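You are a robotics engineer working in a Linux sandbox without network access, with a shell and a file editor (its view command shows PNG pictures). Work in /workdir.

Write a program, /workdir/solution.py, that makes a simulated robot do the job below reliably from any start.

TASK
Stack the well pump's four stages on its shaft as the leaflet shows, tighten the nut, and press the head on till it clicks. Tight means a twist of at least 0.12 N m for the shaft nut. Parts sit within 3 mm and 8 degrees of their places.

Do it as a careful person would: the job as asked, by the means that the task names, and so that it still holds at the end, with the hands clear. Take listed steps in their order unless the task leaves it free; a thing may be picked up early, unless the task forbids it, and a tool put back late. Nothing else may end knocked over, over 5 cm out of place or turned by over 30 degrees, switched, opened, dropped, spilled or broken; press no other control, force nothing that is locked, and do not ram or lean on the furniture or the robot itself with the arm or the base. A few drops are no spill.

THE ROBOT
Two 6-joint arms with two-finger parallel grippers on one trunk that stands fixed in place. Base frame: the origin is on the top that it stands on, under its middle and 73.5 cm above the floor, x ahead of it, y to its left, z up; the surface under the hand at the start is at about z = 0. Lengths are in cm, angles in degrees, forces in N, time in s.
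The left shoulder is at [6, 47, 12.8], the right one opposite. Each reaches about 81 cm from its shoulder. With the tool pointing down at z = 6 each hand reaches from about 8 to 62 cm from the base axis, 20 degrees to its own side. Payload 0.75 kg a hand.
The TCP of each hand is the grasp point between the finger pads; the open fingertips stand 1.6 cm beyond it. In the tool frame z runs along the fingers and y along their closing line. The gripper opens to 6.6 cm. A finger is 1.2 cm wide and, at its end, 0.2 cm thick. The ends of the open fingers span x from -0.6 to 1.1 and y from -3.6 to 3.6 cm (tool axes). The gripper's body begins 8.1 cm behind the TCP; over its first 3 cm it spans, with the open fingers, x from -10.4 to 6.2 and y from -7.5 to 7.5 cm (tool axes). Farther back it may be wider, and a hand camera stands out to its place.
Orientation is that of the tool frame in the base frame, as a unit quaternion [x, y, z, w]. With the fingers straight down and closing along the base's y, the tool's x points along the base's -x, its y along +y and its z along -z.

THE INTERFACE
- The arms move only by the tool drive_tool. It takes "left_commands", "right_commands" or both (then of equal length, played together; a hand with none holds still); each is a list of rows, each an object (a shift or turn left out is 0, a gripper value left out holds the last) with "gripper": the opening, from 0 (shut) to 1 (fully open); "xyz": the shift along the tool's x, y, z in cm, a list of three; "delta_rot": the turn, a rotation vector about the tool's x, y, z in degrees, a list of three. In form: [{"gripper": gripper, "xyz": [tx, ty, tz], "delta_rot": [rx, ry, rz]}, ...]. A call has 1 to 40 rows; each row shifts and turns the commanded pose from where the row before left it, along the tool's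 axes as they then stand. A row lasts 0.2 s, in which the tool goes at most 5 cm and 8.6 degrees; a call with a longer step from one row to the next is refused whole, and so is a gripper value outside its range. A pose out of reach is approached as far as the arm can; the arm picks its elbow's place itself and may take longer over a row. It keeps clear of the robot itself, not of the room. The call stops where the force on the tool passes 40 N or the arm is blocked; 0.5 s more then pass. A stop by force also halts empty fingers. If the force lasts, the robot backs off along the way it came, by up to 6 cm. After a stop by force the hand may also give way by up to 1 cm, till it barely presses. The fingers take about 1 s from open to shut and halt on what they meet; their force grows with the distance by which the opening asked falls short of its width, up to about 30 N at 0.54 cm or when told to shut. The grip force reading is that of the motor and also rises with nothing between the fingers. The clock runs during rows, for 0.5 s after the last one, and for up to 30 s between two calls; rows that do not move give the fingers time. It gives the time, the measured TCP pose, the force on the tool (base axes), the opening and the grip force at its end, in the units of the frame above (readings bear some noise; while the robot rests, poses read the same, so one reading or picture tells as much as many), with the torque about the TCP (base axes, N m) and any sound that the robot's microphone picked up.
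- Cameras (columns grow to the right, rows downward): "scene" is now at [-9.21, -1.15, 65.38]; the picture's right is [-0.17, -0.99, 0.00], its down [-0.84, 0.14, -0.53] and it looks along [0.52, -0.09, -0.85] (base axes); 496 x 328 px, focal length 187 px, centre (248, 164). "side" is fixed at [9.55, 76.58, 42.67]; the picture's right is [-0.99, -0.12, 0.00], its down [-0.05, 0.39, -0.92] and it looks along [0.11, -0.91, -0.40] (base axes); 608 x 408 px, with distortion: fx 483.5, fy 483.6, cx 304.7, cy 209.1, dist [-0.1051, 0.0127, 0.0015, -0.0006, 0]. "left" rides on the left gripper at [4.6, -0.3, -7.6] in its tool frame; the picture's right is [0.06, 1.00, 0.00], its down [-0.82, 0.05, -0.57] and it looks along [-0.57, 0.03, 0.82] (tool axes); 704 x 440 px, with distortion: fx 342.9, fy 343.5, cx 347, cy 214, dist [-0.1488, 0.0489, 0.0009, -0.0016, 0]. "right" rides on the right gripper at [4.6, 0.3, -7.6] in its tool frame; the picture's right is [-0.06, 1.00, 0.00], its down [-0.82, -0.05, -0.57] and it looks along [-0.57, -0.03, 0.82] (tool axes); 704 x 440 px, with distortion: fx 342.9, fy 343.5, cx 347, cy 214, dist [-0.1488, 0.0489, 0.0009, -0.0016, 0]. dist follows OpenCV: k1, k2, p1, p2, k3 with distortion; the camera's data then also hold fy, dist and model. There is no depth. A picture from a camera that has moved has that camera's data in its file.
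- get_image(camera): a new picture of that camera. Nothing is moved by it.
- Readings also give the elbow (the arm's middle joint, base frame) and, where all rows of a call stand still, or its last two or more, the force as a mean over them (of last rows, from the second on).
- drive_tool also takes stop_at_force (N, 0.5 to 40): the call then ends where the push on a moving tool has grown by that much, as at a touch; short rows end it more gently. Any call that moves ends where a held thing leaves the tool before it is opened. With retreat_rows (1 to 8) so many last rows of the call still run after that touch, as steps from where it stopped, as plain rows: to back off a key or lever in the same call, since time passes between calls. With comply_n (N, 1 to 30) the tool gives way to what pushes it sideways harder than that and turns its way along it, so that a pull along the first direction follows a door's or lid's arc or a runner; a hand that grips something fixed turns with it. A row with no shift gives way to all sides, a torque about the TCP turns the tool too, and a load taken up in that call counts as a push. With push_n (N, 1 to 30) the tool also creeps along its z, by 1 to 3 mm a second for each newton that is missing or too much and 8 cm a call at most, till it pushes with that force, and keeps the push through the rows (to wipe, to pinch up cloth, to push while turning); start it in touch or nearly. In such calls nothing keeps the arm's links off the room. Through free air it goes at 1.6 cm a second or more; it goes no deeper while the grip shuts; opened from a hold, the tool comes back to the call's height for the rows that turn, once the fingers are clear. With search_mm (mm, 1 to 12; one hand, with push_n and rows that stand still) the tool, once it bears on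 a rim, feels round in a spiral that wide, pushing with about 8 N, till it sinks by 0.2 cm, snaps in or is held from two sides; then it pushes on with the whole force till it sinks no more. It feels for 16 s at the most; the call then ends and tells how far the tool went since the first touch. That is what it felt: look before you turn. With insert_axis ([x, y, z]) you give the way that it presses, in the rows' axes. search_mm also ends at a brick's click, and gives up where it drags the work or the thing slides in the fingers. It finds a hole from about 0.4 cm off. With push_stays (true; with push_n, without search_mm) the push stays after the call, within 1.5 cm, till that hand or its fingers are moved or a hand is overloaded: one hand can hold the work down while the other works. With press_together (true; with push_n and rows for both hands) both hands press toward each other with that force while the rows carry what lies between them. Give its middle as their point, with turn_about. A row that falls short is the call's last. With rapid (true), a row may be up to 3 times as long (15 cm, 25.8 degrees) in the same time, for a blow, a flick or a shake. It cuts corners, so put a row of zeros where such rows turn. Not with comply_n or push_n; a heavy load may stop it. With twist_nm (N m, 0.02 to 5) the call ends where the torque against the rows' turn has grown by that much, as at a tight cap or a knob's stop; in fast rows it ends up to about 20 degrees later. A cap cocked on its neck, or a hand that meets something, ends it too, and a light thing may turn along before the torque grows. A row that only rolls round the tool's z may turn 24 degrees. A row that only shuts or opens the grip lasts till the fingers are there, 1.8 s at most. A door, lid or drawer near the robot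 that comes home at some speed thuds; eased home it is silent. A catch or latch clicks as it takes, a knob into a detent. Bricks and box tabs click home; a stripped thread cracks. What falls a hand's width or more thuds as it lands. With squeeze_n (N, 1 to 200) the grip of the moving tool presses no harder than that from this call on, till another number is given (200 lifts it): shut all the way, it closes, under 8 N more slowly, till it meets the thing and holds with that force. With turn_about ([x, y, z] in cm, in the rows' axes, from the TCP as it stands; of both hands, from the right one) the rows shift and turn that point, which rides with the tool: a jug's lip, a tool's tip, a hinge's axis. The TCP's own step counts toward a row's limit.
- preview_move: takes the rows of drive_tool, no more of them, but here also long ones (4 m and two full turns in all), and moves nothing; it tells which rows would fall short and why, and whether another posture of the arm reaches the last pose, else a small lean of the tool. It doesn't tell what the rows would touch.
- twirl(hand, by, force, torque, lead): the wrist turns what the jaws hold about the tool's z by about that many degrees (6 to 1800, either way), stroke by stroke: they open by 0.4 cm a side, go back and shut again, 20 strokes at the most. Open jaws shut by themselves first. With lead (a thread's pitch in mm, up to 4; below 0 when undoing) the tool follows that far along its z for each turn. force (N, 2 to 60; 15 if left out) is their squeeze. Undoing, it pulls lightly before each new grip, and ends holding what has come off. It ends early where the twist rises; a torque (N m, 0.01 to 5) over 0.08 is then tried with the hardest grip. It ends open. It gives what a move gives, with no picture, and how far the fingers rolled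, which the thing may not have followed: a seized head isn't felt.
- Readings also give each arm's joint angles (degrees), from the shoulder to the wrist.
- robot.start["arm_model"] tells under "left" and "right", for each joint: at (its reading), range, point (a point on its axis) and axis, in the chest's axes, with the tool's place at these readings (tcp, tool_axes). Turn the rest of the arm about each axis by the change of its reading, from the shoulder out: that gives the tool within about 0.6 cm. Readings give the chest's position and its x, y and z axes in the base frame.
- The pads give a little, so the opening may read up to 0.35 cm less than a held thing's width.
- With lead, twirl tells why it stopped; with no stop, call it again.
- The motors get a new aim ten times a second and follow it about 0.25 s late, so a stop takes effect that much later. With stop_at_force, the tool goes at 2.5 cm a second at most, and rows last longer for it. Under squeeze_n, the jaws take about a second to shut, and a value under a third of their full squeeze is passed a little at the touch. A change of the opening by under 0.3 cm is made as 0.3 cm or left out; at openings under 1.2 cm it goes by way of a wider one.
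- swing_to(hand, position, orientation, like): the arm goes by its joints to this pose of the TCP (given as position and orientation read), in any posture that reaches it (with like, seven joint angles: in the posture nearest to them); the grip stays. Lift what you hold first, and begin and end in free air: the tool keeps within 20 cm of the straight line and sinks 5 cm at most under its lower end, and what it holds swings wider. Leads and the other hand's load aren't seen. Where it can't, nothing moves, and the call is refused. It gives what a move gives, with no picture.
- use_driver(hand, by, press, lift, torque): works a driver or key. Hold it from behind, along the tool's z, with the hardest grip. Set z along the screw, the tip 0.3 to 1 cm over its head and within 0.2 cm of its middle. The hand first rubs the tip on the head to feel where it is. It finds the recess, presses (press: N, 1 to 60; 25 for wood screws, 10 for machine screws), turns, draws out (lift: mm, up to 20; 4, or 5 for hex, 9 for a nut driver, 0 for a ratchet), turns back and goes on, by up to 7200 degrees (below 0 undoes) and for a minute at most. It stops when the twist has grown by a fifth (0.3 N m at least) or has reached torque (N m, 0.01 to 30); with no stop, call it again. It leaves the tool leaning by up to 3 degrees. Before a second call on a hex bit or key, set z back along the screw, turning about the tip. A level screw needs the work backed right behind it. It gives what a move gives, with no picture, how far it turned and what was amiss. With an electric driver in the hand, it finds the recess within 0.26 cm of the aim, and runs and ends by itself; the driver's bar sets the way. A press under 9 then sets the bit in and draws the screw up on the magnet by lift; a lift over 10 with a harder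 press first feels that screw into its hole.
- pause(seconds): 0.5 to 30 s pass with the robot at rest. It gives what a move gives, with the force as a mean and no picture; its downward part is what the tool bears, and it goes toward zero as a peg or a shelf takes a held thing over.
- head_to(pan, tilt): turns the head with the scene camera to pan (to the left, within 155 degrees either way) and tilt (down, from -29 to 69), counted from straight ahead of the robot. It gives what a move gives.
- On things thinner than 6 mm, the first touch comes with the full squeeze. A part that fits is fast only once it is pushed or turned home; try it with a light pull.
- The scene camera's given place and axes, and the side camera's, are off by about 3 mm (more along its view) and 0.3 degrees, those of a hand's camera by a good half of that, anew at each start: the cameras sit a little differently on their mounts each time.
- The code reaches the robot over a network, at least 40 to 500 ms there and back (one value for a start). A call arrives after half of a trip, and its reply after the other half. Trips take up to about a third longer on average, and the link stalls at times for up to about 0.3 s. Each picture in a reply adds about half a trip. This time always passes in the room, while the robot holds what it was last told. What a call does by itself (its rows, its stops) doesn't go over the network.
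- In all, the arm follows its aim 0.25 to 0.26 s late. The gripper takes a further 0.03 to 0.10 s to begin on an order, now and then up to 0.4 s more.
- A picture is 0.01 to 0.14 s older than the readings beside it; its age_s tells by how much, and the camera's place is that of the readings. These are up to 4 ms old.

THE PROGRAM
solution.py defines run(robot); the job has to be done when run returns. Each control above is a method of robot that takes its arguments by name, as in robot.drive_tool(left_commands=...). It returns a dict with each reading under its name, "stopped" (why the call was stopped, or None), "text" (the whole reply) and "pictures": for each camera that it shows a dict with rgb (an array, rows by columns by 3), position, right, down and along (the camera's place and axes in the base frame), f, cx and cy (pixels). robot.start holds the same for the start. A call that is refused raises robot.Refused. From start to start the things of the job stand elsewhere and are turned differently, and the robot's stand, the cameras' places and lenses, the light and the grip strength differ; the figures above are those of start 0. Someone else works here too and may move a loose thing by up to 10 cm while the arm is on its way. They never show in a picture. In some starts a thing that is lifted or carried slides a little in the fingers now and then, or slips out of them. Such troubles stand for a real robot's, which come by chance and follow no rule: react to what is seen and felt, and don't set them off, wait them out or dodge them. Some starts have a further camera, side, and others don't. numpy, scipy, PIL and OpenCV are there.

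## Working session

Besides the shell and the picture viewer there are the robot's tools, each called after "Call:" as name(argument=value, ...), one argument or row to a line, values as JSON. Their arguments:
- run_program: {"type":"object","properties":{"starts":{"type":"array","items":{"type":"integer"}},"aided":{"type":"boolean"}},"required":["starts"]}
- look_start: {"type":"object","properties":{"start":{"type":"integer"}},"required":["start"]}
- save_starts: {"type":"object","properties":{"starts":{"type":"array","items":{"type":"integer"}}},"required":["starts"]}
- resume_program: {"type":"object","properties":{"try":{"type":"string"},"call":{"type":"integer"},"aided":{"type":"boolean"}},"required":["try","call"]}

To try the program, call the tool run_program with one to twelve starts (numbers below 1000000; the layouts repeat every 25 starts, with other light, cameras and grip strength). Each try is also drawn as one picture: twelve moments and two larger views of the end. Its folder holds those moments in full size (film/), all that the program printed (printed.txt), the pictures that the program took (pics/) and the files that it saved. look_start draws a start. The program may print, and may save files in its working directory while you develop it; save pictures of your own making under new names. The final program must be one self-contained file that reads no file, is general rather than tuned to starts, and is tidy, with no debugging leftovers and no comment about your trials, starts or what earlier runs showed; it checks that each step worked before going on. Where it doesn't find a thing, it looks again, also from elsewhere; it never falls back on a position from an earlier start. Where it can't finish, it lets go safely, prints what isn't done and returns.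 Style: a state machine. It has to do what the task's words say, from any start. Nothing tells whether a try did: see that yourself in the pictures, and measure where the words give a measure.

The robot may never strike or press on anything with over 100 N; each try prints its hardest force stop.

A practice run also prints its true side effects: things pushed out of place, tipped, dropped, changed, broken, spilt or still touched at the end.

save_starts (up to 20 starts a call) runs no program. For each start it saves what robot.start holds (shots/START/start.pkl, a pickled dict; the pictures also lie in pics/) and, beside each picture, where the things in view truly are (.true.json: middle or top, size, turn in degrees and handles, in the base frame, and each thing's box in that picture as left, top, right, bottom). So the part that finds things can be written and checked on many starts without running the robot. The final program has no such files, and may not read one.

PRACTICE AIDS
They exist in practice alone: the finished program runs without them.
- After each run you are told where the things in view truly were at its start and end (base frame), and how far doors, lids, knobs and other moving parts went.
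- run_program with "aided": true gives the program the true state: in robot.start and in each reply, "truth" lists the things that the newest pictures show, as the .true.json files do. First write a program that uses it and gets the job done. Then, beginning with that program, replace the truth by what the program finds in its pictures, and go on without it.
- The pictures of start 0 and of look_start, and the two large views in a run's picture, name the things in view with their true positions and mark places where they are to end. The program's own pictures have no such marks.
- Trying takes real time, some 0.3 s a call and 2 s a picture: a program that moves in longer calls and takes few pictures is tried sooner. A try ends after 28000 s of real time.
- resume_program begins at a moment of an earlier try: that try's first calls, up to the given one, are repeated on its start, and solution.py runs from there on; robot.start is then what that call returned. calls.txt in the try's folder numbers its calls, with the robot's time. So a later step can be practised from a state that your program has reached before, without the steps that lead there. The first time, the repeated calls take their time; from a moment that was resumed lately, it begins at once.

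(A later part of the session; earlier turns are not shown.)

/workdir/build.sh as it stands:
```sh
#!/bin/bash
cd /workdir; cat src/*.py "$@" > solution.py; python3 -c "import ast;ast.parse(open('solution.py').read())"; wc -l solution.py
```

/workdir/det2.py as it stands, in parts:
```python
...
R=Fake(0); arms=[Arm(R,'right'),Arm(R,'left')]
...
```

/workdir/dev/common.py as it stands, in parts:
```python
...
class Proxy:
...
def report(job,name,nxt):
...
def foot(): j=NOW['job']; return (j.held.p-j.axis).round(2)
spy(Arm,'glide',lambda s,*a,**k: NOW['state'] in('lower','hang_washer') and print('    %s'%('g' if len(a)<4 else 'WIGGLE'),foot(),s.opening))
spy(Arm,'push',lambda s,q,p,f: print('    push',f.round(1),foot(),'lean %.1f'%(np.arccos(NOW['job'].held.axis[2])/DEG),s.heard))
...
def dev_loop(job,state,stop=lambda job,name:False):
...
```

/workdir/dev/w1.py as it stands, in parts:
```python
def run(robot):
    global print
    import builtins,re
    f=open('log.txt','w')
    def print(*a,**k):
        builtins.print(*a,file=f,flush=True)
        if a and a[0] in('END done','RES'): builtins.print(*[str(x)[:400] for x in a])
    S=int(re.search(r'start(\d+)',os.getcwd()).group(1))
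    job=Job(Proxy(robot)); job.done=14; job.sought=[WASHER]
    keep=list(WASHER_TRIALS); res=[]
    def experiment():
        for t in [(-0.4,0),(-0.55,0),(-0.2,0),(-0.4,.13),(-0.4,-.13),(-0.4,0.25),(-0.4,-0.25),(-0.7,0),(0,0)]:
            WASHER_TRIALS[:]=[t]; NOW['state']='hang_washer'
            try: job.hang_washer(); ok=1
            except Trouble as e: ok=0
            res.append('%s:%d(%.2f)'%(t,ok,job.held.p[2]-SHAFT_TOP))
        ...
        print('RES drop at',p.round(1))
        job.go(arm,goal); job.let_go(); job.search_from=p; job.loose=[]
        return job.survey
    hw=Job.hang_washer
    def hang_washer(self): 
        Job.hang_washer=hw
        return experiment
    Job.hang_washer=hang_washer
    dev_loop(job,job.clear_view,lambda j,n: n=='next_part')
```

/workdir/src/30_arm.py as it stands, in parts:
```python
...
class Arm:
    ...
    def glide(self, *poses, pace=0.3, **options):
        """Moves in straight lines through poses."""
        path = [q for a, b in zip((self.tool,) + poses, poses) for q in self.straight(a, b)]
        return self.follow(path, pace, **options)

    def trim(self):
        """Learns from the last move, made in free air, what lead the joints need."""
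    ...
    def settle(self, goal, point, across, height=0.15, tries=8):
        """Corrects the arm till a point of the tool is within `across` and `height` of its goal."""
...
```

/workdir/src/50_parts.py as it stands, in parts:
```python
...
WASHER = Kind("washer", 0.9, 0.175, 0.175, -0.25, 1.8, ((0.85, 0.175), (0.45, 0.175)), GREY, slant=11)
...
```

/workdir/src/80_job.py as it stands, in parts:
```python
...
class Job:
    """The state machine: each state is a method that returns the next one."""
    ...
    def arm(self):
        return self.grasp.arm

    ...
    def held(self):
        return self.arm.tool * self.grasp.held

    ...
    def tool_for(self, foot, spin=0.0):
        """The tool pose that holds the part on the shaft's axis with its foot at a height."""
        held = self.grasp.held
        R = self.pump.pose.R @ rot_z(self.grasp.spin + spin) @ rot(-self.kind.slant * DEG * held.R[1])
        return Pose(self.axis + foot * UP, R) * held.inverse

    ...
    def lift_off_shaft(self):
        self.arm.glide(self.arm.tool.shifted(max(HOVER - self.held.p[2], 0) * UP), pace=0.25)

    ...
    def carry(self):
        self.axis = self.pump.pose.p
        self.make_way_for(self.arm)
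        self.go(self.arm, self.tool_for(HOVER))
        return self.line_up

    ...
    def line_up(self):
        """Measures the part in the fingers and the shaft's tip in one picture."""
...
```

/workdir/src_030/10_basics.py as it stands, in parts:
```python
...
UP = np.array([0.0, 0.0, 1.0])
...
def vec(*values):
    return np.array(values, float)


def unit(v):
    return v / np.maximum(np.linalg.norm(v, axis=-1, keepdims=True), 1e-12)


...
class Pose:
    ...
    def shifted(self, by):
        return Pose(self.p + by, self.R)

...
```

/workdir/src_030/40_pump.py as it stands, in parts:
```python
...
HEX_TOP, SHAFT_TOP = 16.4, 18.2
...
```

```bash
cd /workdir; cat src/60_room.py src/70_search.py
```

```text
# ---------------------------------------------------------------- room to move

FAR = 5.0                       # things farther off than this are of no concern
# The gripper's body in the tool frame: rail, two cameras and neck.
HAND_BOXES = [((-3.3, -7.5, -11.3), (3.0, 7.5, -7.9)), ((3.0, -0.9, -9.5), (6.2, 0.9, -7.3)),
              ((-11.5, -2.6, -14.8), (-5.7, 2.6, -10.0)), ((-5.7, -3.0, -22.0), (2.5, 3.0, -11.3))]
# Sections of a finger: z, x from and to, y from and to, margin to keep.
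FINGER_SECTIONS = np.array([[1.6, -0.14, 0.76, 0, 0.27, 0.0], [-2.0, -1.45, 1.6, 0.36, 1.75, 0.2],
                            [-5.5, -2.8, 2.8, 0.7, 2.9, 0.4], [-7.9, -2.8, 2.8, 0.9, 3.2, 0.5]])


@lru_cache(maxsize=None)
def hand_cloud(opening):
    """Points on the hand in the tool frame, each with the margin that it is to keep."""
    points = []
    for low, high in HAND_BOXES:
        grid = np.stack(np.meshgrid(*[np.linspace(a, b, int((b - a) / 1.3) + 2) for a, b in zip(low, high)]), -1)
        skin = grid[np.any(np.isclose(grid, low) | np.isclose(grid, high), -1)]
        points += [(*p, 0.7) for p in skin]
    for z in 1.6 - 9.5 * np.linspace(0, 1, 13) ** 1.5:
        _, x0, x1, y0, y1, margin = [np.interp(-z, -FINGER_SECTIONS[:, 0], c) for c in FINGER_SECTIONS.T]
        points += [(x, side * (y + opening / 2), z, margin)
                   for x in np.linspace(x0, x1, 3) for y in (y0, y1) for side in (-1, 1)]
    return np.array(points)


def room_at_base(arm, tool):
    """How far the open hand stays from the arm's base, as the robot reckons when it guards itself."""
    cloud = hand_cloud(JAW)
    x, y, z = (tool(cloud[:, :3]) - arm.shoulder * vec(1, 1, 0)).T
    return np.min(np.maximum(np.hypot(x, y) - 11.3, z - 8) - cloud[:, 3])


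class Room:
    """What the arms have to keep clear of: the fixtures, the pump, the robot and the loose parts."""

    def __init__(self, pump, arms, parts):
        posts = [(np.zeros(3), 6.5, 70)] + [(arm.shoulder, r, h) for arm in arms for r, h in ((11, 8), (8, 19))]
        for part in parts:
            cloud = part.pose(part.kind.cloud())
            posts.append((part.middle, np.hypot(*(cloud - part.middle)[:, :2].T).max(), cloud[:, 2].max()))
        self.pump, self.blocks = pump, np.r_[pump.floors, pump.uprights, [pump.post(*post) for post in posts]]

    def gaps(self, points):
        """Distance of each point from the nearest thing; negative inside it."""
        p, blocks = self.pump.tray.inverse(points), self.blocks
        blocks = blocks[np.all(np.abs(blocks[:, :2] - p[:, :2].mean(0))
                               < blocks[:, 2:4] + blocks[:, 4:5] + np.ptp(p[:, :2], axis=0) + FAR, 1)
                        & (blocks[:, 5] > p[:, 2].min() - FAR)]
        side, above = beside(p, blocks), p[:, 2:] - blocks[:, 5]
        gaps = np.hypot(np.maximum(side, 0), np.maximum(above, 0)) + np.minimum(np.maximum(side, above), 0)
        return np.min([gaps.min(1, initial=FAR), self.pump.before_leaflet(points), p[:, 2]], 0)

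    def clearances(self, arm, q, opening, load=None):
        """Room left round the fingertips with their load, and round the rest of the arm."""
        cloud, tool = hand_cloud(round(opening, 1)), arm.tool_at(q)
        gaps, tips = self.gaps(tool(cloud[:, :3])) - cloud[:, 3], cloud[:, 2] > -1
        elbow, wrist, as_read = arm.chain(q)
        forearm = self.gaps(np.linspace(wrist, elbow, 12)[:7]).min() - 3.0
        body = min(gaps[~tips].min(), forearm, room_at_base(arm, as_read))
        if load is not None:
            return min(gaps[tips].min(), self.gaps(tool(load)).min()), body
        return gaps[tips].min(), body

    def route(self, arm, goal, opening, load=None):
        """Joint waypoints from where the arm is to `goal` that keep clear of everything."""
        def clearance(q):
            return min(self.clearances(arm, q, opening, load))

        def shortfall(path):
            """By how much a way passes things closer than is comfortable."""
            worst = 0.0
            for a, b in zip(path, path[1:]):
                for q in np.linspace(a, b, int(travel_time(a, b) / (2.2 * DEG)) + 2)[1:]:
                    here, gap = arm.tool_at(q).p, clearance(q)
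                    wanted = min([1.8] + [room - 0.15 + 0.2 * dist(here, end) for end, room in ends])
                    worst = max(worst, wanted - gap if gap > min(wanted, 0.2) - 0.2 else np.inf)
                    if worst >= best[0]:
                        return worst
            return worst

        def travel_time(a, b):
            return np.abs((a - b) * vec(1, 1, 1, 0.5, 0.5, 0.3)).max()
        start = arm.joints
        ends = [(arm.tool_at(q).p, clearance(q)) for q in (start, goal)]
        paths = [[start] + [arm.raised(q, h) for q, h in ((start, first), (goal, second)) if h > arm.tool_at(q).p[2] + 1]
                 + [goal] for first in (0, 11, 17, 24, 28) for second in (0, 11, 17, 24, 28)]
        best = np.inf, None
        for path in sorted(paths, key=lambda path: sum(map(travel_time, path, path[1:]))):
            lack = shortfall(path)
            if lack < best[0]:
                best = lack, path[1:]
            if lack < 0.1:
                break
        if best[1] is None:
            raise Trouble(f"no clear way for the {arm.side} arm")
        return best[1]


# ---------------------------------------------------------------- grasps

LOOK_BACK = 5.0                 # how far the hand stands back from a grasp to look at the part
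BITE = 0.35                     # how far slanting fingers reach past a part's axis
HOVER = SHAFT_TOP + 2.5         # height of a part's foot while it is lined up with the shaft


@dataclass
class Grasp:
    arm: Arm
    held: Pose                  # the part in the tool frame
    upended: bool               # a lying part is taken with its foot as its top
    spin: float                 # how the part is turned on the shaft
    opening: float

    def tool_on(self, part):
        return (part.pose * part.kind.upended if self.upended else part.pose) * self.held.inverse


def stood_back(tool, by=LOOK_BACK):
    return tool.shifted(-by * tool.axis)


def flat_on_floor(pump, part):
    """Whether a part is so thin and lies so low that the fingertips have to touch the floor beside it."""
    return part.kind.grip < 0 and pump.floor_at(part.middle, 0.6) <= TRAY_TOP


def posture_cost(room, arm, poses, opening):
    """How awkward some tool poses are; infinite if one is out of reach or touches anything."""
    postures = [arm.solve(pose, spare=0.5) for pose in poses]
    if any(q is None for q in postures):
        return np.inf
    cost = 0.0
    for q in postures:
        tips, body = room.clearances(arm, q, opening)
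        if tips < -0.3 or body < 0:
            return np.inf
        stretch = dist(arm.chain(q)[1], arm.shoulder)
        cost = max(cost, 0.3 * q[3] ** 2 + 0.15 * q[5] ** 2 + (max(stretch - 54, 0) / 5) ** 2
                   + 8 * max(25 * DEG - q[4], 0) + 12 * max(0.3 - tips, 0) + 1.5 * max(1 - body, 0))
    return cost


def plan_grasp(room, pump, arms, part, seat, near=None, failed=()):
    """The least awkward way to take a part and set it on the shaft.

    It favours the tool pose `near` and shuns the `failed` ones.
    """
    kind = part.kind
    opening = min(kind.width + 1.1, JAW)

    def tool_in_part(spin, tilt, grip):
        axes = hand_axes(spin * DEG, tilt * DEG)
        return Pose(grip * UP - axes @ PAD + BITE * axes[:, 2] * vec(1, 1, 0), axes)

    @lru_cache(maxsize=None)
    def placing_cost(arm, heading, tilt, grip):
        tool = tool_in_part(heading, tilt + kind.slant, grip)
        tools = [Pose(pump.at(z), pump.pose.R) * tool for z in (seat + 1.0, HOVER)]
        return posture_cost(room, arm, tools + [stood_back(tools[0], 4)], opening)

    if part.lying:
        level = heading_of(part.pose.R[2, :2]) / DEG
        ways = [(3 + abs(tilt - 45) / 20 + abs(roll) / 10, upended, (-level if upended else level) + side + roll,
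                 sign * tilt, kind.height / 2)
                for upended in (False, True) for side in (0, 180) for roll in (0, -8, 8, -16, 16, -24, 24)
                for sign in (-1, 1) for tilt in (37, 45, 52, 59, 66)]
    else:
        grip = 0.0 if flat_on_floor(pump, part) else kind.grip
        ways = [(((tilt - 16) / 22) ** 2 + 7 * higher, False, spin, tilt, grip + higher)
                for spin in range(0, 360, 60 if kind.gripped_by_flats else 15)
                for tilt in (-40, -20, 0, 10, 16, 22, 28, 32, 36, 40, 44, 48, 52)
                for higher in ((0, 0.3) if kind.rolls else (0,))]
    options = []
    for cost, upended, spin, tilt, grip in ways:
        grasp = Grasp(None, tool_in_part(spin, tilt, grip).inverse, upended, 0.0, opening)
        tool = grasp.tool_on(part)
        cost += 1.5 * turn_between(tool, near) if near else 0
        cost += sum(4 * max(1 - turn_between(tool, other) / (40 * DEG), 0) for other in failed)
        options += [(cost, arm, grasp, tool, spin, tilt, grip) for arm in arms if arm.solve(tool) is not None]
    best = np.inf, None
    for cost, arm, grasp, tool, spin, tilt, grip in sorted(options, key=lambda option: option[0]):
        if cost >= best[0]:
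            break
        headings = range(spin % 60, 360, 60) if kind.keyed else range(0, 360, 15)
        placing, heading = min((placing_cost(arm, heading, tilt, grip), heading) for heading in headings)
        if cost + placing < best[0]:
            cost += placing + posture_cost(room, arm, [tool, stood_back(tool), tool.shifted(3 * UP)], opening)
            sight = np.linspace(stood_back(tool)(arm.camera_mount().p), part.middle + kind.height / 2 * UP, 20)
            cost += 4 * max(1 - room.gaps(sight[:-4]).min(), 0)
            wide, shut = [room.clearances(arm, arm.solve(tool), width)[0] for width in (opening, kind.width)]
            cost += 30 * max(min(wide, 0.2) - shut, 0)      # the fingers would close on what the part lies on
            if cost < best[0]:
                best = cost, replace(grasp, arm=arm, spin=(heading - spin) * DEG)
    return best


# ---------------------------------------------------------------- finding parts

CELL, SEARCH_LEVEL = 0.1, 3.0   # grid and height of the top view in which parts are sought
NEAR_EDGE = 5.0                 # nothing is sought nearer to the robot than this
WORTH_A_LOOK = 0.33             # least score of something that may be a part
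CONVINCING = 0.36               # least score of a part that is seen from close by


def ring_kernel(inner, outer):
    """Weights that sum up, round a ring, how well the edges run along it."""
    x, y = np.meshgrid(*2 * [CELL * np.arange(-int(outer / CELL), int(outer / CELL) + 1)], indexing="ij")
    ring = (inner <= np.hypot(x, y)) & (np.hypot(x, y) <= outer)
    return ring * np.exp(2j * np.arctan2(y, x)) / ring.sum()


def round_things(view, middle, reach, large):
    """Pixels at which something round of the given size lies within `reach` of a point."""
    x, y = np.meshgrid(*2 * [np.arange(-reach - 3, reach + 3, CELL)], indexing="ij")
    local = view.pose.inverse(np.stack([x + middle[0], y + middle[1], np.full_like(x, SEARCH_LEVEL)], -1))
    pixels = view.pixels(local.astype(np.float32))
    shown = view.shows(pixels) & (np.linalg.norm(local, axis=-1) < np.minimum(2 * local[..., 2], 45))
    top = cv2.GaussianBlur(np.log(view.sample(view.light, pixels) + 0.04), (0, 0), 1.0)
    slope = cv2.Scharr(top, -1, 0, 1) + 1j * cv2.Scharr(top, -1, 1, 0)
    grain, contrast = shown * (slope ** 2).sum(2), shown * (np.abs(slope) ** 2).sum(2)
    edges, *one_way = [cv2.GaussianBlur(np.float32(share / (contrast + 4)), (0, 0), 0.6 / CELL)
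                       for share in (contrast, grain.real, grain.imag)]
    crossing = edges - np.hypot(*one_way)       # nil along a straight edge
    rim, apart, least = ((2.35, 3.05), 41, 0.08) if large else ((0.5, 1.0), 17, 0.26)
    roundness = sum(cv2.filter2D(np.float32(half(grain / (contrast + 1))), -1, half(ring_kernel(*rim)))
                    for half in (np.real, np.imag))
    peaks = (roundness > 0.24) & (roundness == cv2.dilate(roundness, np.ones((apart, apart))))
    return pixels[peaks & shown & (crossing > least) & (np.hypot(x, y) < reach)]


def spots_above_floor(view, pump, pixel, height):
    """The points that a pixel may show, given their height above the table or whatever else is under them."""
    spots = {floor: view.ground(pixel, floor + height)[0] for floor in {0.0, *pump.floors[:, 5]}}
    return [spot for floor, spot in spots.items()
            if floor in {pump.floor_at(spot + shift, 0.1) for shift in level_shifts(1.0, 0.5)}]


def may_rest(pump, part):
    """Whether a part stands clear of the leaflet, and leans or else rests on what is under it."""
    kind, middle = part.kind, part.middle
    bottom = middle[2] - (kind.width if part.lying else kind.height) / 2
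    level = pump.floor_at(middle, 0.4) - 0.35 < bottom < pump.floor_at(middle, 0.6) + 0.35
    return pump.before_leaflet(middle) > 0.4 and (level or (kind.large and part.lean > 5 * DEG))


def resting_poses(kind, view, pump, pixel):
    """The ways in which a part that shows at a pixel may rest there."""
    poses = [Pose(spot - kind.wall * UP) for spot in spots_above_floor(view, pump, pixel, kind.wall)]
    spot = view.ground(pixel, TRAY_TOP / 2 + kind.wall)[0]
    inside = pump.on_tray(spot)
    if kind.large and -4.2 < inside < 0.8:
        inward = unit(vec(*[pump.on_tray(spot + 0.1 * e) - inside for e in np.eye(3)]))
        lean = np.arctan2(TRAY_TOP, kind.radius + np.clip(-inside - 0.6, 0, kind.radius))
        R = rot(lean * np.cross(inward, UP))
        top = view.ground(pixel, kind.radius * np.sin(lean) + kind.wall * np.cos(lean))[0]
        poses.append(Pose(top - kind.wall * R[:, 2], R))
    for middle in spots_above_floor(view, pump, pixel, kind.width / 2) if kind.rolls else []:
        for R in (rot_z(a * DEG) @ rot_y(np.pi / 2) @ rot_z(np.pi / 2) for a in range(0, 180, 15)):
            poses.append(Pose(middle - kind.height / 2 * R[:, 2], R))
    return poses


def plausibility(part):
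    """Its score, less an allowance for the washer, whose plain outline fits the top of any small part."""
    return part.score - 0.17 * (part.kind is WASHER)


def doubtful(pump, part):
    """Whether a part needs a closer look.  By the tray's edge a small one may stand on either level."""
    by_edge = not part.kind.large and abs(pump.on_tray(part.middle)) < 2.5
    return not part.examined and (part.lying or by_edge or plausibility(part) < 0.52)


def identify(view, pump, pixel, kinds):
    """The part that best explains what a picture shows at a pixel, or None."""
    guesses = []
    for kind in kinds:
        options = [Part(kind, pose) for pose in resting_poses(kind, view, pump, pixel)]
        for part in options:
            part.slide(view, 1.0 if kind.large else 1.3)
        options = sorted((part for part in options if may_rest(pump, part)), key=lambda part: -part.score)
        for lying in (False, True):
            guesses += [part for part in options if part.lying == lying][:2]
    for part in guesses:
        part.score -= part.off_colour(view)
    guesses = sorted(guesses, key=plausibility)[-6:]
    for part in guesses:
        part.locate(view)
    return max((part for part in guesses if may_rest(pump, part)), key=plausibility, default=None)


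def distinct(parts):
    """Of parts that overlap, keeps the examined before the rest, the large before the small, then the most plausible."""
    kept = []
    for part in sorted(parts, key=lambda part: (part.examined, part.kind.large, plausibility(part)), reverse=True):
        if not any(part.overlaps(other) for other in kept):
            kept.append(part)
    return kept


def mask_fixtures(view, pump):
    """Leaves out the fixed things that could pass for parts."""
    for x, y, length, _, rounding, height in pump.uprights:
        view.mask(pump.tray(np.concatenate([cylinder(rounding + 0.25, TRAY_TOP, height + 0.1, (x + end, y))
                                            for end in (-length, length)])))
    for frame, size, z in ((pump.tray, TRAY, TRAY_TOP), (pump.pose, PLATE, PLATE_TOP)):
        for corner in CORNERS:
            view.mask(frame(cylinder(0.8, z - 1, z, corner * size)))
    for side in (-1, 1):
        view.mask(pump.leaflet(cylinder(0.9, 0, 1, (0.6, side * (LEAFLET_HALF_WIDTH - 0.5)))))


def find_parts(view, pump, room, middle, reach, suspect=None):
    """What may be loose parts within `reach` of a point; `room` holds only what is fixed."""
    mask_fixtures(view, pump)
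    parts = []
    for large in (True, False):
        for part in parts:
            view.mask(part.pose(part.kind.cloud(0.3)))
        pixels = list(round_things(view, middle, reach, large))
        if suspect and suspect.kind.large == large:
            suspect.slide(view, 1.0)
            suspect.locate(view)
            parts.append(suspect)
            pixels.append(view.project(suspect.middle + 0.3 * suspect.kind.height * UP))
        for pixel in pixels:
            spot = view.ground(pixel, SEARCH_LEVEL)[0]
            if spot[0] > NEAR_EDGE and room.gaps(np.linspace(spot, view.pose.p, 40)).min() > -0.3:
                parts.append(identify(view, pump, pixel, [kind for kind in KINDS if kind.large == large]))
        parts = [part for part in parts if part and part.score > WORTH_A_LOOK and may_rest(pump, part)
                 and room.gaps(part.middle[None])[0] > -0.1]
    return distinct(parts)


def find_on_shaft(view, pump, kind, seat):
    """A part that sits on the shaft at its seat or has stuck above it, or None."""
    if seat + kind.height < HEX_TOP:
        view.mask(pump.pose(cylinder(0.62, seat + kind.height + 0.3, HEX_TOP)))
    if kind is WASHER:
        view.mask(pump.pose(cylinder(0.4, seat + 0.6, SHAFT_TOP)))
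    for low, high, least in ((seat - 0.3, seat + 1.0, 0.35), (seat + 1.0, SHAFT_TOP + 0.3, 0.5)):
        part = Part(kind, Pose(pump.at(low), pump.pose.R))
        part.best_of(view, [Pose(pump.at(z), pump.pose.R @ rot_z(spin * DEG)) for z in np.arange(low, high, 0.1)
                            for spin in range(0, 60 if kind.hexagon else 1, 6)], 1.5)
        part.refine(view, part.pose, Pose(part.pose.p), (0.08, 0.08, 0.2, 2 * DEG, 2 * DEG, 5 * DEG))
        part.score -= part.off_colour(view) * (3 if kind is WASHER else 1)    # the bush has the washer's outline
        if part.score > least:
            return part
    return None
```

```bash
cd /workdir; for s in 301 322 315 302; do echo == $s; sed -n '/RES drop/,$p' runs/032_start$s/log.txt | cut -c1-170 | grep -v "^\[" | grep -v "looks" | head -42; done; cat src/30_arm.py
```

```text
== 301
RES drop at [29.8 37.3  0. ]
    examine was(29.5,37.2,0.1)0.89 -> was(29.5,37.3,0.1)0.55 
   washer left mid [29.5  37.3   0.08] yaw -0 lean 0.0 sc 0.55 tooltilt 22
    push [-0. -0. -2.] [-5.85 47.03  0.15] lean 0.3 
   open 0.0 force 19.7 pad in part [ 0.08 -0.13  0.2 ]
Step 15, washer: it is not in the fingers as it was
   washer left mid [35.01 -9.17 19.73] yaw -0 lean 9.5 sc 0.14 tooltilt 22 axis [0. 0. 0.] pad [ 0.08 -0.13  0.2 ]
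    follow 1.5 True [-0.05 -0.04] yaw 0.1
    follow 11 True [-0.03  0.01] yaw -0.0
    follow 11 True [-0.04  0.04] yaw -0.1
Step 15, washer: it is not on the shaft
   washer left mid [35.01 -9.17 19.73] yaw -0 lean 9.5 sc 0.14 tooltilt 22 rise 2.84
    imp(34.5,4.6,2.4)0.82 imp(25.3,13.8,2.4)0.81 imp(25.4,4.6,2.4)0.80 dif(41.2,-42.8,2.4)0.76 spi(46.3,-11.2,2.5)0.66 hea(42.9,-32.0,3.0)0.62 dif(20.0,-5.8,2.5)0.61 dif(
    examine was(31.0,-49.5,1.3)0.75 -> dif(31.2,-47.6,2.4)0.61 
Step 15, washer: it is not where it was
   washer right mid [ 30.85 -50.48   1.31] yaw 1 lean 0.1 sc 0.00 tooltilt 0
    dif(31.2,-47.6,2.4)0.61 imp(34.6,13.5,2.4)0.90 imp(25.4,4.4,2.4)0.90 imp(25.4,13.6,2.3)0.89 imp(34.6,4.4,2.4)0.89 dif(41.2,-42.8,2.4)0.76 dif(21.5,-17.7,2.5)0.73 dif(
    examine was(29.6,37.2,0.1)0.92 -> was(29.5,37.3,0.1)0.39 
   washer left mid [29.52 37.28  0.05] yaw -1 lean 0.1 sc 0.39 tooltilt 22
    push [-0. -0. -2.] [-5.79 46.84  0.17] lean 0.4 
   !call 203 drive_tool stopped in row 4 (left hand): the held thing left the tool; the commanded pose is now the measured one | t: 406.3 left_position: [28.88, 37.16, 2.
    before rest: M [-0.02, -0.08, 0.04] F [-1.4, 0.1, 0.7] q5 52.0 0.0
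Step 15, washer: the left arm was stopped: stopped in row 4 (left hand): the held thing left the tool; the commanded pose is now the measured one
   open 0.0 force 18.9 pad in part [ 0.18 -0.18  0.21]
    dif(31.2,-47.6,2.4)0.61 imp(34.6,13.5,2.4)0.90 imp(25.4,4.4,2.4)0.90 imp(25.4,13.6,2.3)0.89 imp(34.6,4.4,2.4)0.89 dif(41.2,-42.8,2.4)0.76 dif(21.5,-17.7,2.5)0.73 dif(
    examine was(29.5,37.0,0.1)0.89 -> was(29.6,37.0,0.1)0.56 
   washer left mid [29.59 37.02  0.08] yaw -0 lean 0.1 sc 0.56 tooltilt 22
    push [-0. -0. -2.] [-5.89 46.69  0.17] lean 0.5 
Step 15, washer: the fingers missed it
   open 0.0 force 20.1 pad in part [ 0.09 -0.09  0.  ]
    examine was(30.2,36.6,0.1)0.90 -> was(30.1,36.6,0.0)0.89 
    dif(31.2,-47.6,2.4)0.61 was(30.1,36.6,0.0)0.89 imp(34.6,13.5,2.4)0.90 imp(25.4,4.4,2.4)0.90 imp(25.4,13.6,2.3)0.89 imp(34.6,4.4,2.4)0.89 dif(41.2,-42.8,2.4)0.76 dif(2
    examine was(30.1,36.6,0.0)0.89 -> was(30.2,36.6,-0.0)0.93 
   washer left mid [30.19 36.57 -0.01] yaw -1 lean 0.0 sc 0.93 tooltilt 22
    push [-0. -0. -2.] [-5.04 46.29  0.18] lean 0.3 
Step 15, washer: the fingers missed it
   open 0.0 force 21.4 pad in part [-0.03 -0.13  0.  ]
    examine was(30.3,35.9,0.1)0.89 -> was(30.4,35.9,0.0)0.87 
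    dif(31.2,-47.6,2.4)0.61 was(30.4,35.9,0.0)0.87 imp(34.6,13.5,2.4)0.90 imp(25.4,4.4,2.4)0.90 imp(25.4,13.6,2.3)0.89 imp(34.6,4.4,2.4)0.89 dif(41.2,-42.8,2.4)0.76 dif(2
    examine was(30.4,35.9,0.0)0.87 -> was(30.4,35.9,0.0)0.73 
   washer left mid [30.39 35.86  0.  ] yaw -2 lean 0.1 sc 0.73 tooltilt 28
   !call 248 drive_tool stopped in row 1 (left hand): the force on the tool passed its limit at 41 N (the readings are from after the stop); the commanded pose is now the
== 322
RES drop at [28.8 12.9  1.2]
    examine was(28.9,13.1,1.3)0.90 -> was(29.0,13.2,1.3)0.92 
   washer right mid [28.96 13.21  1.31] yaw 0 lean 0.1 sc 0.92 tooltilt 22
    push [-0. -0. -2.] [-6.48 28.55  1.54] lean 0.7 
   open 1.54 force 28.6 pad in part [0.1  0.37 0.33]
   !call 123 drive_tool stopped in row 6 (right hand): the held thing left the tool; the commanded pose is now the measured one | t: 248.1 left_position: [29.77, 51.28, 2
    before rest: M [-0.09, 0.01, 0.02] F [0.8, 1.2, 1.0] q5 -5.6 0.0
Step 15, washer: the right arm was stopped: stopped in row 6 (right hand): the held thing left the tool; the commanded pose is now the measured one
    imp(25.3,8.0,2.4)0.91 imp(34.5,8.0,2.4)0.91 imp(34.5,-1.2,2.4)0.84 imp(25.3,-1.2,2.4)0.81 spa(34.4,19.8,1.8)0.82 was(30.0,8.5,1.3)0.91 spa(51.1,-5.2,1.8)0.64 busL(32.
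    examine was(30.0,8.5,1.3)0.91 -> was(30.1,8.7,1.3)0.74 
   washer right mid [30.13  8.7   1.26] yaw -0 lean 0.0 sc 0.74 tooltilt 16
    push [-0. -0. -2.] [-5.33 23.94  1.46] lean 0.5 
   open 1.57 force 29.0 pad in part [0.17 0.17 0.29]
   washer right mid [ 35.44 -15.1   20.91] yaw -1 lean 15.0 sc 0.66 tooltilt 12 axis [-0.   -0.06  0.  ] pad [0.2  0.21 0.28]
    g [-0.23 -0.25 19.4 ] 1.57
    g [ 0.09  0.12 17.73] 1.57
    follow 1.5 True [ 0.02 -0.06] yaw 0.1
   washer right mid [ 35.52 -15.11  16.69] yaw -0 lean 3.0 sc 0.64 tooltilt 12 rise -0.20
END done 14 real 457 ['14was/carry: the right arm was stopped: stopped in row 6 (right hand): the held thi']
== 315
RES drop at [47.2 49.9  0. ]
    examine was(46.9,50.0,0.1)0.91 -> was(46.8,49.9,-0.0)0.67 
   washer left mid [46.83 49.86 -0.02] yaw -2 lean 0.2 sc 0.67 tooltilt 10
    push [-0. -0. -2.] [10.94 49.56 -0.11] lean 0.3 
Step 15, washer: the fingers missed it
   open 0.0 force 22.4 pad in part [ 0.06  0.02 -0.  ]
    examine was(48.1,48.2,0.1)0.87 -> was(48.0,48.2,0.1)0.56 
   washer left mid [48.02 48.25  0.1 ] yaw 0 lean 0.0 sc 0.56 tooltilt 10
    push [-0. -0. -2.] [12.15 48.08 -0.14] lean 0.2 
Step 15, washer: the fingers missed it
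   open 0.0 force 22.8 pad in part [ 0.05 -0.03  0.  ]
    examine was(48.3,48.0,0.1)0.88 -> was(48.3,47.9,-0.1)0.93 
   washer left mid [48.31 47.91 -0.08] yaw -2 lean 0.2 sc 0.93 tooltilt 10
    push [-0. -0. -2.] [12.53 47.62 -0.12] lean 0.4 
   open 1.58 force 29.1 pad in part [0.03 0.04 0.02]
   washer left mid [35.73  0.19 20.85] yaw -121 lean 12.8 sc 0.71 tooltilt 8 axis [0.   0.04 0.  ] pad [-0.02 -0.03 -0.  ]
    g [-0.25  0.36 19.26] 1.58
    g [-0.01 -0.03 17.41] 1.58
    follow 1.5 True [0.05 0.03] yaw 0.0
   washer left mid [35.92  0.16 16.72] yaw -0 lean 1.0 sc 0.53 tooltilt 8 rise -0.17
END done 14 real 425 ['14was/pick: the fingers missed it', '14was/pick: the fingers missed it']
== 302
RES drop at [41.3 28.1  1.2]
    examine was(41.1,28.2,1.3)0.86 -> was(41.1,28.1,1.3)0.70 
   washer left mid [41.08 28.12  1.34] yaw 1 lean 0.1 sc 0.70 tooltilt 22
    push [-0. -0. -2.] [ 5.45 37.57  1.41] lean 0.4 
Step 15, washer: the fingers missed it
   open 0.0 force 25.6 pad in part [0.13 0.   0.  ]
    examine was(41.2,28.1,1.3)0.85 -> was(41.2,28.1,1.3)0.65 
   washer left mid [41.23 28.12  1.31] yaw -0 lean 0.1 sc 0.65 tooltilt 22
    push [-0. -0. -2.] [ 5.61 37.59  1.41] lean 0.3 
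   open 1.56 force 32.9 pad in part [ 0.11 -0.19  0.21]
   washer left mid [35.72 -9.61 20.7 ] yaw 0 lean 12.3 sc 0.66 tooltilt 20 axis [-0.08 -0.03  0.  ] pad [ 0.06 -0.08  0.2 ]
    g [-0.15  0.33 18.96] 1.56
    g [ 0.02 -0.11 17.4 ] 1.56
    follow 1.5 True [-0.02 -0.08] yaw 0.2
   washer left mid [35.69 -9.65 16.74] yaw -0 lean 1.8 sc 0.57 tooltilt 20 rise -0.14
END done 14 real 431 ['14was/pick: the fingers missed it']
# ---------------------------------------------------------------- arms

UPPER_ARM, FOREARM, HAND = 30.585, 30.0, 19.97
UPPER_ARM_LEAN = 11.227 * DEG
STRETCH = 59.7                  # farthest that the wrist is taken from the shoulder
JAW = 6.6                       # widest opening
PAD = vec(0.31, 0, 1.6)         # the point between the fingertips, in the tool frame
TOOL_IN_WRIST = np.array([[0.0, 0, 1], [0, 1, 0], [-1, 0, 0]])
STIFFNESS = vec(43, 265, 227, 10.4, 37, 10.4)       # of the joints, N m per radian
LIMITS = DEG * np.array([[-170, -95, 12, -160, 10, -165], [170, 66, 162, 160, 121, 165]])
# A finger in the tool frame, y counted from its inner face: the two corners of its end,
# a point up its far edge and two points on its outer contour.
FINGER = np.array([[0.757, 0, 1.6], [-0.138, 0, 1.6], [-1.789, 0.458, -2.899],
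                   [0.853, 0.276, 1.495], [1.561, 1.753, -2.0]])
CAMERA_IN_TOOL = {"left": Pose(vec(4.65, -0.30, -7.62), rot(DEG * vec(-28.1, -26.42, 83.6))),
                  "right": Pose(vec(4.61, 0.31, -7.58), rot(DEG * vec(-26.9, -28.5, 90.2)))}
# Expected size of an arm's errors: joint zeros, shift of the arm, shift and turn of its camera.
ERROR_SPREAD = np.r_[DEG * vec(2, 0.5, 0.5, 3, 3, 3), [1.2] * 3, [0.16] * 3, [0.16 * DEG] * 3]


def finger_points(opening, side):
    return (FINGER + vec(0, opening / 2, 0)) * vec(1, side, 1)


class Arm:
    """Kinematics, calibration and motion of one arm.

    Joint vectors are the motors' angles, signed alike for both arms; poses are true poses.
    """

    def __init__(self, robot, side):
        self.robot, self.side = robot, side
        model = robot.start["arm_model"][side]
        self.sign = np.sign(model["axis"][0][2])
        self.shoulder = np.add(model["point"][1], robot.start["chest position"]).round(1)
        self.errors = np.zeros(len(ERROR_SPREAD))
        self.sightings = []
        self.finger_fit = None
        self.tint = np.ones(3)              # how its camera shows grey
        self.heard = ""                     # sounds since they were last cleared
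        self.read(robot.start)
        self.aim = self.joints.copy()       # where the motors are told to be
        self.target = self.joints.copy()    # where the last move was meant to end
        self.bias = np.zeros(6)             # learnt correction of the aim's lead

    # -- kinematics

    def chain(self, q):
        """Elbow, wrist and tool pose of an arm without errors."""
        base = rot_z(q[0])
        elbow = self.shoulder + base @ rot_y(q[1] + UPPER_ARM_LEAN) @ (UPPER_ARM * UP)
        fore = base @ rot_y(q[1] + q[2] - np.pi / 2)
        wrist = elbow + FOREARM * fore[:, 0]
        R = fore @ rot_x(q[3]) @ rot_y(q[4]) @ rot_x(q[5]) @ TOOL_IN_WRIST
        return elbow, wrist, Pose(wrist + HAND * R[:, 2], R)

    def tool_at(self, q, errors=None):
        errors = self.errors if errors is None else errors
        return self.chain(q + errors[:6])[2].shifted(errors[6:9])

    def camera_mount(self, errors=None):
        return CAMERA_IN_TOOL[self.side].nudged((self.errors if errors is None else errors)[9:])

    def camera_at(self, q, errors=None):
        return self.tool_at(q, errors) * self.camera_mount(errors)

    def solve(self, pose, spare=0.0):
        """Joints that bring the tool to a pose, or None."""
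        wrist = pose.p - self.errors[6:9] - HAND * pose.axis - self.shoulder
        reach = np.linalg.norm(wrist)
        if not 14 < reach < STRETCH - spare or np.hypot(*wrist[:2]) < 10:
            return None
        lean = np.arctan2(np.hypot(*wrist[:2]), wrist[2])
        inner = np.arccos((reach ** 2 + UPPER_ARM ** 2 - FOREARM ** 2) / (2 * reach * UPPER_ARM))
        bend = np.arccos((reach ** 2 - UPPER_ARM ** 2 - FOREARM ** 2) / (2 * UPPER_ARM * FOREARM))
        q = [heading_of(wrist), lean - inner - UPPER_ARM_LEAN, bend + UPPER_ARM_LEAN]
        M = (rot_z(q[0]) @ rot_y(q[1] + q[2] - np.pi / 2)).T @ pose.R @ TOOL_IN_WRIST.T
        q += [np.arctan2(M[1, 0], -M[2, 0]), np.arccos(np.clip(M[0, 0], -1, 1)), np.arctan2(M[0, 1], M[0, 2])]
        q = np.array(q) - self.errors[:6]
        return q if np.all((LIMITS[0] < q) & (q < LIMITS[1])) else None

    def raised(self, q, height):
        """The same posture with the tool up at a height: lifted straight, or else from the shoulder."""
        tool = self.tool_at(q)
        rise = max(height - tool.p[2], 0)
        lifted = self.solve(tool.shifted(rise * UP))
        return lifted if lifted is not None else q - vec(0, rise / dist(tool.p[:2], self.shoulder[:2]), 0, 0, 0, 0)

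    def bearing(self, point):
        return heading_of(np.subtract(point[:2], self.shoulder[:2]))

    @property
    def tool(self):
        return self.tool_at(self.joints)

    # -- readings

    def read(self, reply):
        """Takes in a reply; the finer pose reading sharpens the rounded joint angles."""
        self.reply = reply
        q = DEG * np.array(reply[self.side + "_joint angles"])[[0, 1, 3, 4, 5, 6]]
        q[[0, 3, 5]] *= self.sign
        told = Pose(np.array(reply[self.side + "_position"], float),
                    Rotation.from_quat(reply[self.side + "_orientation"]).as_matrix())
        scale = np.r_[[0.008] * 3, [0.0007] * 3]
        miss, J = jacobian(lambda z: self.chain(z)[2].offset_from(told) / scale, q)
        self.joints = q - np.linalg.solve(J.T @ J + np.eye(6) / 0.0006 ** 2, J.T @ miss)
        self.opening = reply[self.side + "_gripper_width"]
        self.twist = -np.dot(reply[self.side + "_moment"], told.axis)      # against a right-hand roll, N m
        self.heard += str(reply.get("heard") or "")
        return reply

    @property
    def clicked(self):
        return "snap" in self.heard or "click" in self.heard

    def look(self):
        """A picture from the hand's camera with the fingers masked out."""
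        reply = self.robot.get_image(camera=self.side)
        if self.side + "_position" in reply:
            self.read(reply)
        view = View(reply["pictures"][self.side], self.camera_at(self.joints), self.tint)
        view.joints, view.opening = self.joints.copy(), self.opening
        if self.finger_fit:
            self.mask_fingers(view)
        return view

    def mask_fingers(self, view):
        height, width = view.open.shape
        for side in (-1, 1):
            near, far, up, tip, back = finger_points(view.opening, side)
            contour = np.r_[np.linspace(back, tip, 6), [near], np.linspace(far, far + 1.4 * (up - far), 8)]
            pixels = view.pixels(self.camera_mount().inverse(contour))
            rim = width * (0.5 + side)
            shape = np.r_[[[rim, pixels[0, 1]]], pixels, [[pixels[-1, 0], height], [rim, height]]].round()
            cv2.fillPoly(view.open, [shape.astype(np.int32)], 0)
            cv2.polylines(view.open, [shape.astype(np.int32)], True, 0, 7)
        if view.opening < 4.5:
            view.open[int(0.8 * height):] = 0

    # -- calibration

    def find_fingers(self, view):
        """Measures where the camera sits on the hand from the edges of the fingers."""
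        edges = []
        for side in (-1, 1):
            near, far, up, tip, back = finger_points(view.opening, side)
            for a, b, count in ((near, far, 12), (far, up, 20), (tip, back, 16)):
                edges.append(line(a + 0.15 * unit(b - a), b - 0.1 * unit(b - a), count))
        edges, mount = np.concatenate(edges), CAMERA_IN_TOOL[self.side]
        steps = np.linspace(-0.5, 0.5, 11)
        shifts = np.stack(np.meshgrid(steps, steps, steps), -1).reshape(-1, 3)
        best = shifts[np.argmax(view.match(mount.inverse(edges - shifts[:, None, None]), 2.5, 0.1))]
        fit = view.fit(lambda x: mount.nudged(x).inverse(edges), np.r_[best, 0, 0, 0], ERROR_SPREAD[9:],
                       (6, 4, 3, 2, 2), faint=0.03)
        if fit.support > 0.7:
            self.finger_fit = fit
            self.errors[9:] = fit.x
            view.pose = self.camera_at(view.joints)
            self.mask_fingers(view)

    def learn(self, view, camera, information):
        """Adds a measured camera pose and fits the arm's errors to all measured so far."""
        own_error = np.diag(np.r_[[0.025] * 3, [0.04 * DEG] * 3] ** 2)
        weight = np.linalg.inv(np.linalg.inv(information + 1e-4 * np.eye(6)) + own_error)
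        self.sightings = self.sightings[:10] + self.sightings[10:][-9:] + [(view.joints, camera, weight)]
        for _ in range(3):
            H, b = np.diag(ERROR_SPREAD ** -2), -self.errors / ERROR_SPREAD ** 2
            H[9:, 9:] += self.finger_fit.information
            b[9:] += self.finger_fit.information @ (self.finger_fit.x - self.errors[9:])
            terms = [(*jacobian(lambda e: self.camera_at(q, e).offset_from(seen), self.errors), w)
                     for q, seen, w in self.sightings]
            step = np.zeros(len(b))
            for limit in (1e9, 100, 30):
                trust = [1 / (1 + (m + J @ step) @ w @ (m + J @ step) / limit) for m, J, w in terms]
                step = np.linalg.solve(H + sum(t * J.T @ w @ J for t, (m, J, w) in zip(trust, terms)),
                                       b - sum(t * J.T @ w @ m for t, (m, J, w) in zip(trust, terms)))
            self.errors = self.errors + step
            if np.abs(step / ERROR_SPREAD).max() < 0.2:
                break

    # -- motion

    def lead(self, q, way):
        """By how much the aim has to lead the joints: against gravity and, going `way`, friction."""
        reach = dist(self.chain(q)[2].p[:2], self.shoulder[:2])
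        sag = vec(0, -0.0195 * reach, -0.45, 0, 0, 0)
        friction = vec(0.12, 0.011 * reach, 0.25, 0.1, 0.08, 0.08)
        return DEG * (sag + way * friction) + self.bias

    def drive(self, aims, jaws=None, **options):
        """Plays joint aims, one a row.  `jaws` is one opening in cm, or one for each row."""
        jaws = jaws if np.ndim(jaws) else [jaws] * len(aims)
        for first in range(0, len(aims), 40):
            rows, last = [], self.chain(self.aim)[2]
            for aim, opening in zip(aims[first:first + 40], jaws[first:first + 40]):
                pose = self.chain(aim)[2]
                step = last.inverse * pose
                rows.append({"xyz": step.p.round(5).tolist(),
                             "delta_rot": (rot_vector(step.R) / DEG).round(5).tolist()})
                if opening is not None:
                    rows[-1]["gripper"] = float(np.clip(opening / JAW, 0, 1))
                last = pose
            self.read(self.robot.drive_tool(**{self.side + "_commands": rows}, **options))
            self.aim = aim.copy()
            why = self.reply["stopped"] or ("out of reach" in self.reply["text"] and "it fell short")
            if why:
                self.rest()
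                raise Stopped(f"the {self.side} arm was stopped: {why}")
        return self.reply

    def rest(self):
        """Sets the aim to where the arm is, so that both sides agree on it again."""
        aim = self.joints + self.lead(self.joints, 0)
        pose = self.chain(aim)[2]
        try:
            self.read(self.robot.swing_to(hand=self.side, position=pose.p.tolist(),
                                          orientation=Rotation.from_matrix(pose.R).as_quat().tolist()))
            self.aim = aim
        except self.robot.Refused:
            self.aim = self.joints.copy()

    def rows_along(self, aims, pace):
        """Row-sized steps through joint aims, easing in and out; pace 1 is the fastest."""
        fine = np.concatenate([np.linspace(a, b, 9)[1:] for a, b in zip([self.aim] + aims, aims)])
        fine = np.r_[[self.aim], fine]
        poses = [self.chain(q)[2] for q in fine]
        moves = np.array([b.offset_from(a) for a, b in zip(poses, poses[1:])])
        cost = np.max([np.linalg.norm(moves[:, :3], axis=1) / 4.2, np.linalg.norm(moves[:, 3:], axis=1) / (7.6 * DEG),
                       np.abs(np.diff(fine, axis=0)).max(1) / (11 * DEG)], 0) / pace
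        along = np.r_[0, np.cumsum(cost + 1e-9)]
        speeds = np.ones(int(along[-1]) + 1)
        if along[-1] > 1:
            speeds = np.r_[0.4, speeds, 0.5, 0.15]
        marks = np.cumsum(speeds) / speeds.sum() * along[-1]
        return list(np.stack([np.interp(marks, along, column) for column in fine.T], 1))

    def follow(self, path, pace=1.0, jaws=None, still=1, **options):
        """Moves through joint waypoints."""
        aims, way, last = [], np.zeros(6), self.joints
        for q in path:
            moving = np.abs(q - last) > 0.04 * DEG
            way, last = np.where(moving, np.sign(q - last), way), np.where(moving, q, last)
            aims.append(q + self.lead(q, way))
        self.target = path[-1]
        rows = self.rows_along(aims, pace)
        return self.drive(rows + [rows[-1]] * still, jaws, **options)

    def straight(self, start, goal, spacing=0.7):
        """Joint waypoints along a straight move."""
        move = goal.offset_from(start)
        count = int(np.linalg.norm(move[:3]) / spacing + np.linalg.norm(move[3:]) / (6 * DEG)) + 1
        return self.through([start.nudged(move * (k + 1) / count) for k in range(count)])

    def through(self, poses):
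        path = [self.solve(pose, spare=-0.6) for pose in poses]
        if any(q is None for q in path):
            raise Trouble(f"a pose is out of the {self.side} arm's reach")
        return path

    def glide(self, *poses, pace=0.3, **options):
        """Moves in straight lines through poses."""
        path = [q for a, b in zip((self.tool,) + poses, poses) for q in self.straight(a, b)]
        return self.follow(path, pace, **options)

    def trim(self):
        """Learns from the last move, made in free air, what lead the joints need."""
        miss = self.target - self.joints
        if np.abs(miss).max() > 4 * DEG:
            self.bias[:] = 0
            self.rest()
            raise Trouble(f"the {self.side} arm did not get where it was sent")
        self.bias = np.clip(self.bias + 0.5 * miss, -2 * DEG, 2 * DEG)

    def settle(self, goal, point, across, height=0.15, tries=8):
        """Corrects the arm till a point of the tool is within `across` and `height` of its goal."""
        def miss(q):
            tool = self.tool_at(q)
            return np.r_[(tool(point) - goal(point)) / vec(across, across, height),
                         rot_vector(tool.R @ goal.R.T) / (1.2 * DEG)]
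        for _ in range(tries):
            error, J = jacobian(miss, self.joints)
            if max(np.hypot(*error[:2]), abs(error[2]), np.linalg.norm(error[3:])) < 1:
                return True
            step = -np.linalg.solve(J.T @ J + np.diag((DEG * vec(1, 1, 1, 4, 4, 4)) ** -2), J.T @ error)
            self.follow([self.joints + step], 0.5)
            self.trim()
        return False

    def push(self, q, point, force):
        """From the posture q, leans on what a point of the tool touches with a force (N, world axes)."""
        _, J = jacobian(lambda z: self.tool_at(z)(point), q)
        give = J.T @ force / 100 / STIFFNESS
        rows = self.rows_along([q + self.lead(q, np.sign(give)) + give], 0.15)
        return self.drive(rows + [rows[-1]] * 3)

    def roll(self, angle, pace, jaws, twist=None):
        """Sets the jaws, then rolls the hand about its own axis; False if a twist (N m) ends that early."""
        rolls = np.linspace(0, angle, int(abs(angle) / (pace * 23 * DEG)) + 2)
        try:
            self.drive([self.aim + vec(0, 0, 0, 0, 0, a) for a in rolls], jaws, **({"twist_nm": twist} if twist else {}))
        except Stopped as stop:
            if "torque" not in str(stop):
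                raise
            return False
        return True

    def set_jaws(self, opening, still=0, **options):
        return self.drive([self.aim] * (1 + still), opening, **options)
```

```bash
cd /workdir; cat > dev/w2.py <<'E'
def run(robot):
    global print
    import builtins,re
    f=open('log.txt','w')
    def print(*a,**k):
        builtins.print(*a,file=f,flush=True)
        if a and a[0] in('END done','RES'): builtins.print(*[str(x)[:400] for x in a])
    S=int(re.search(r'start(\d+)',os.getcwd()).group(1))
    job=Job(Proxy(robot)); job.done=14; job.sought=[WASHER]; res={}
    def attempt(v,c):
        self=job; arm, side = self.arm, unit(self.tool_for(SHAFT_TOP).R[:, 1] * vec(1, 1, 0))
        def tool(rise, along, across): return self.tool_for(SHAFT_TOP + rise).shifted(along * np.cross(side, UP) + across * side)
        arm.glide(tool(1.0,-0.7,c)); arm.trim()
        arm.settle(tool(0.45,-0.7,c), self.grasp.held.p, 0.08, 0.15, tries=3)
        if v==1: P=[(-0.2,-0.7,c),(-0.4,0.15,c),(-1.1,0,0)]
        if v==2: P=[(-0.2,-0.7,c),(-0.4,0.35,c),(-0.6,0,0),(-1.1,0,0)]
        if v==3: P=[(-0.2,-0.7,c),(-0.4,0.2,c)]+[(-0.4-0.7*t,0.25*(1-t)*np.cos(4*np.pi*t),0.35*(1-t)*np.sin(4*np.pi*t)) for t in np.linspace(0,1,17)[1:]]
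        arm.glide(*[tool(*p) for p in P],pace=0.06)
        return job.held.p[2]-SHAFT_TOP
    def experiment():
        T=[(v,c) for c in (0,.15,-.15) for v in (1,2,3)]
        for i in np.random.default_rng(S).permutation(9):
            NOW['state']='hang_washer'; res[T[i]]=attempt(*T[i])
            job.lift_off_shaft(); job.carry(); NOW['state']='line_up'; job.line_up(); report(job,'line_up',None)
        print('RES',*['%.2f'%res[t] for t in T], 'last %.2f'%attempt(3,0))
        return job.release
    def hang_washer(self): return experiment
    Job.hang_washer=hang_washer
    dev_loop(job,job.clear_view,lambda j,n: n in('next_part','recover','retake'))
E
./build.sh dev/common.py dev/w2.py
```

```text
2065 solution.py
```

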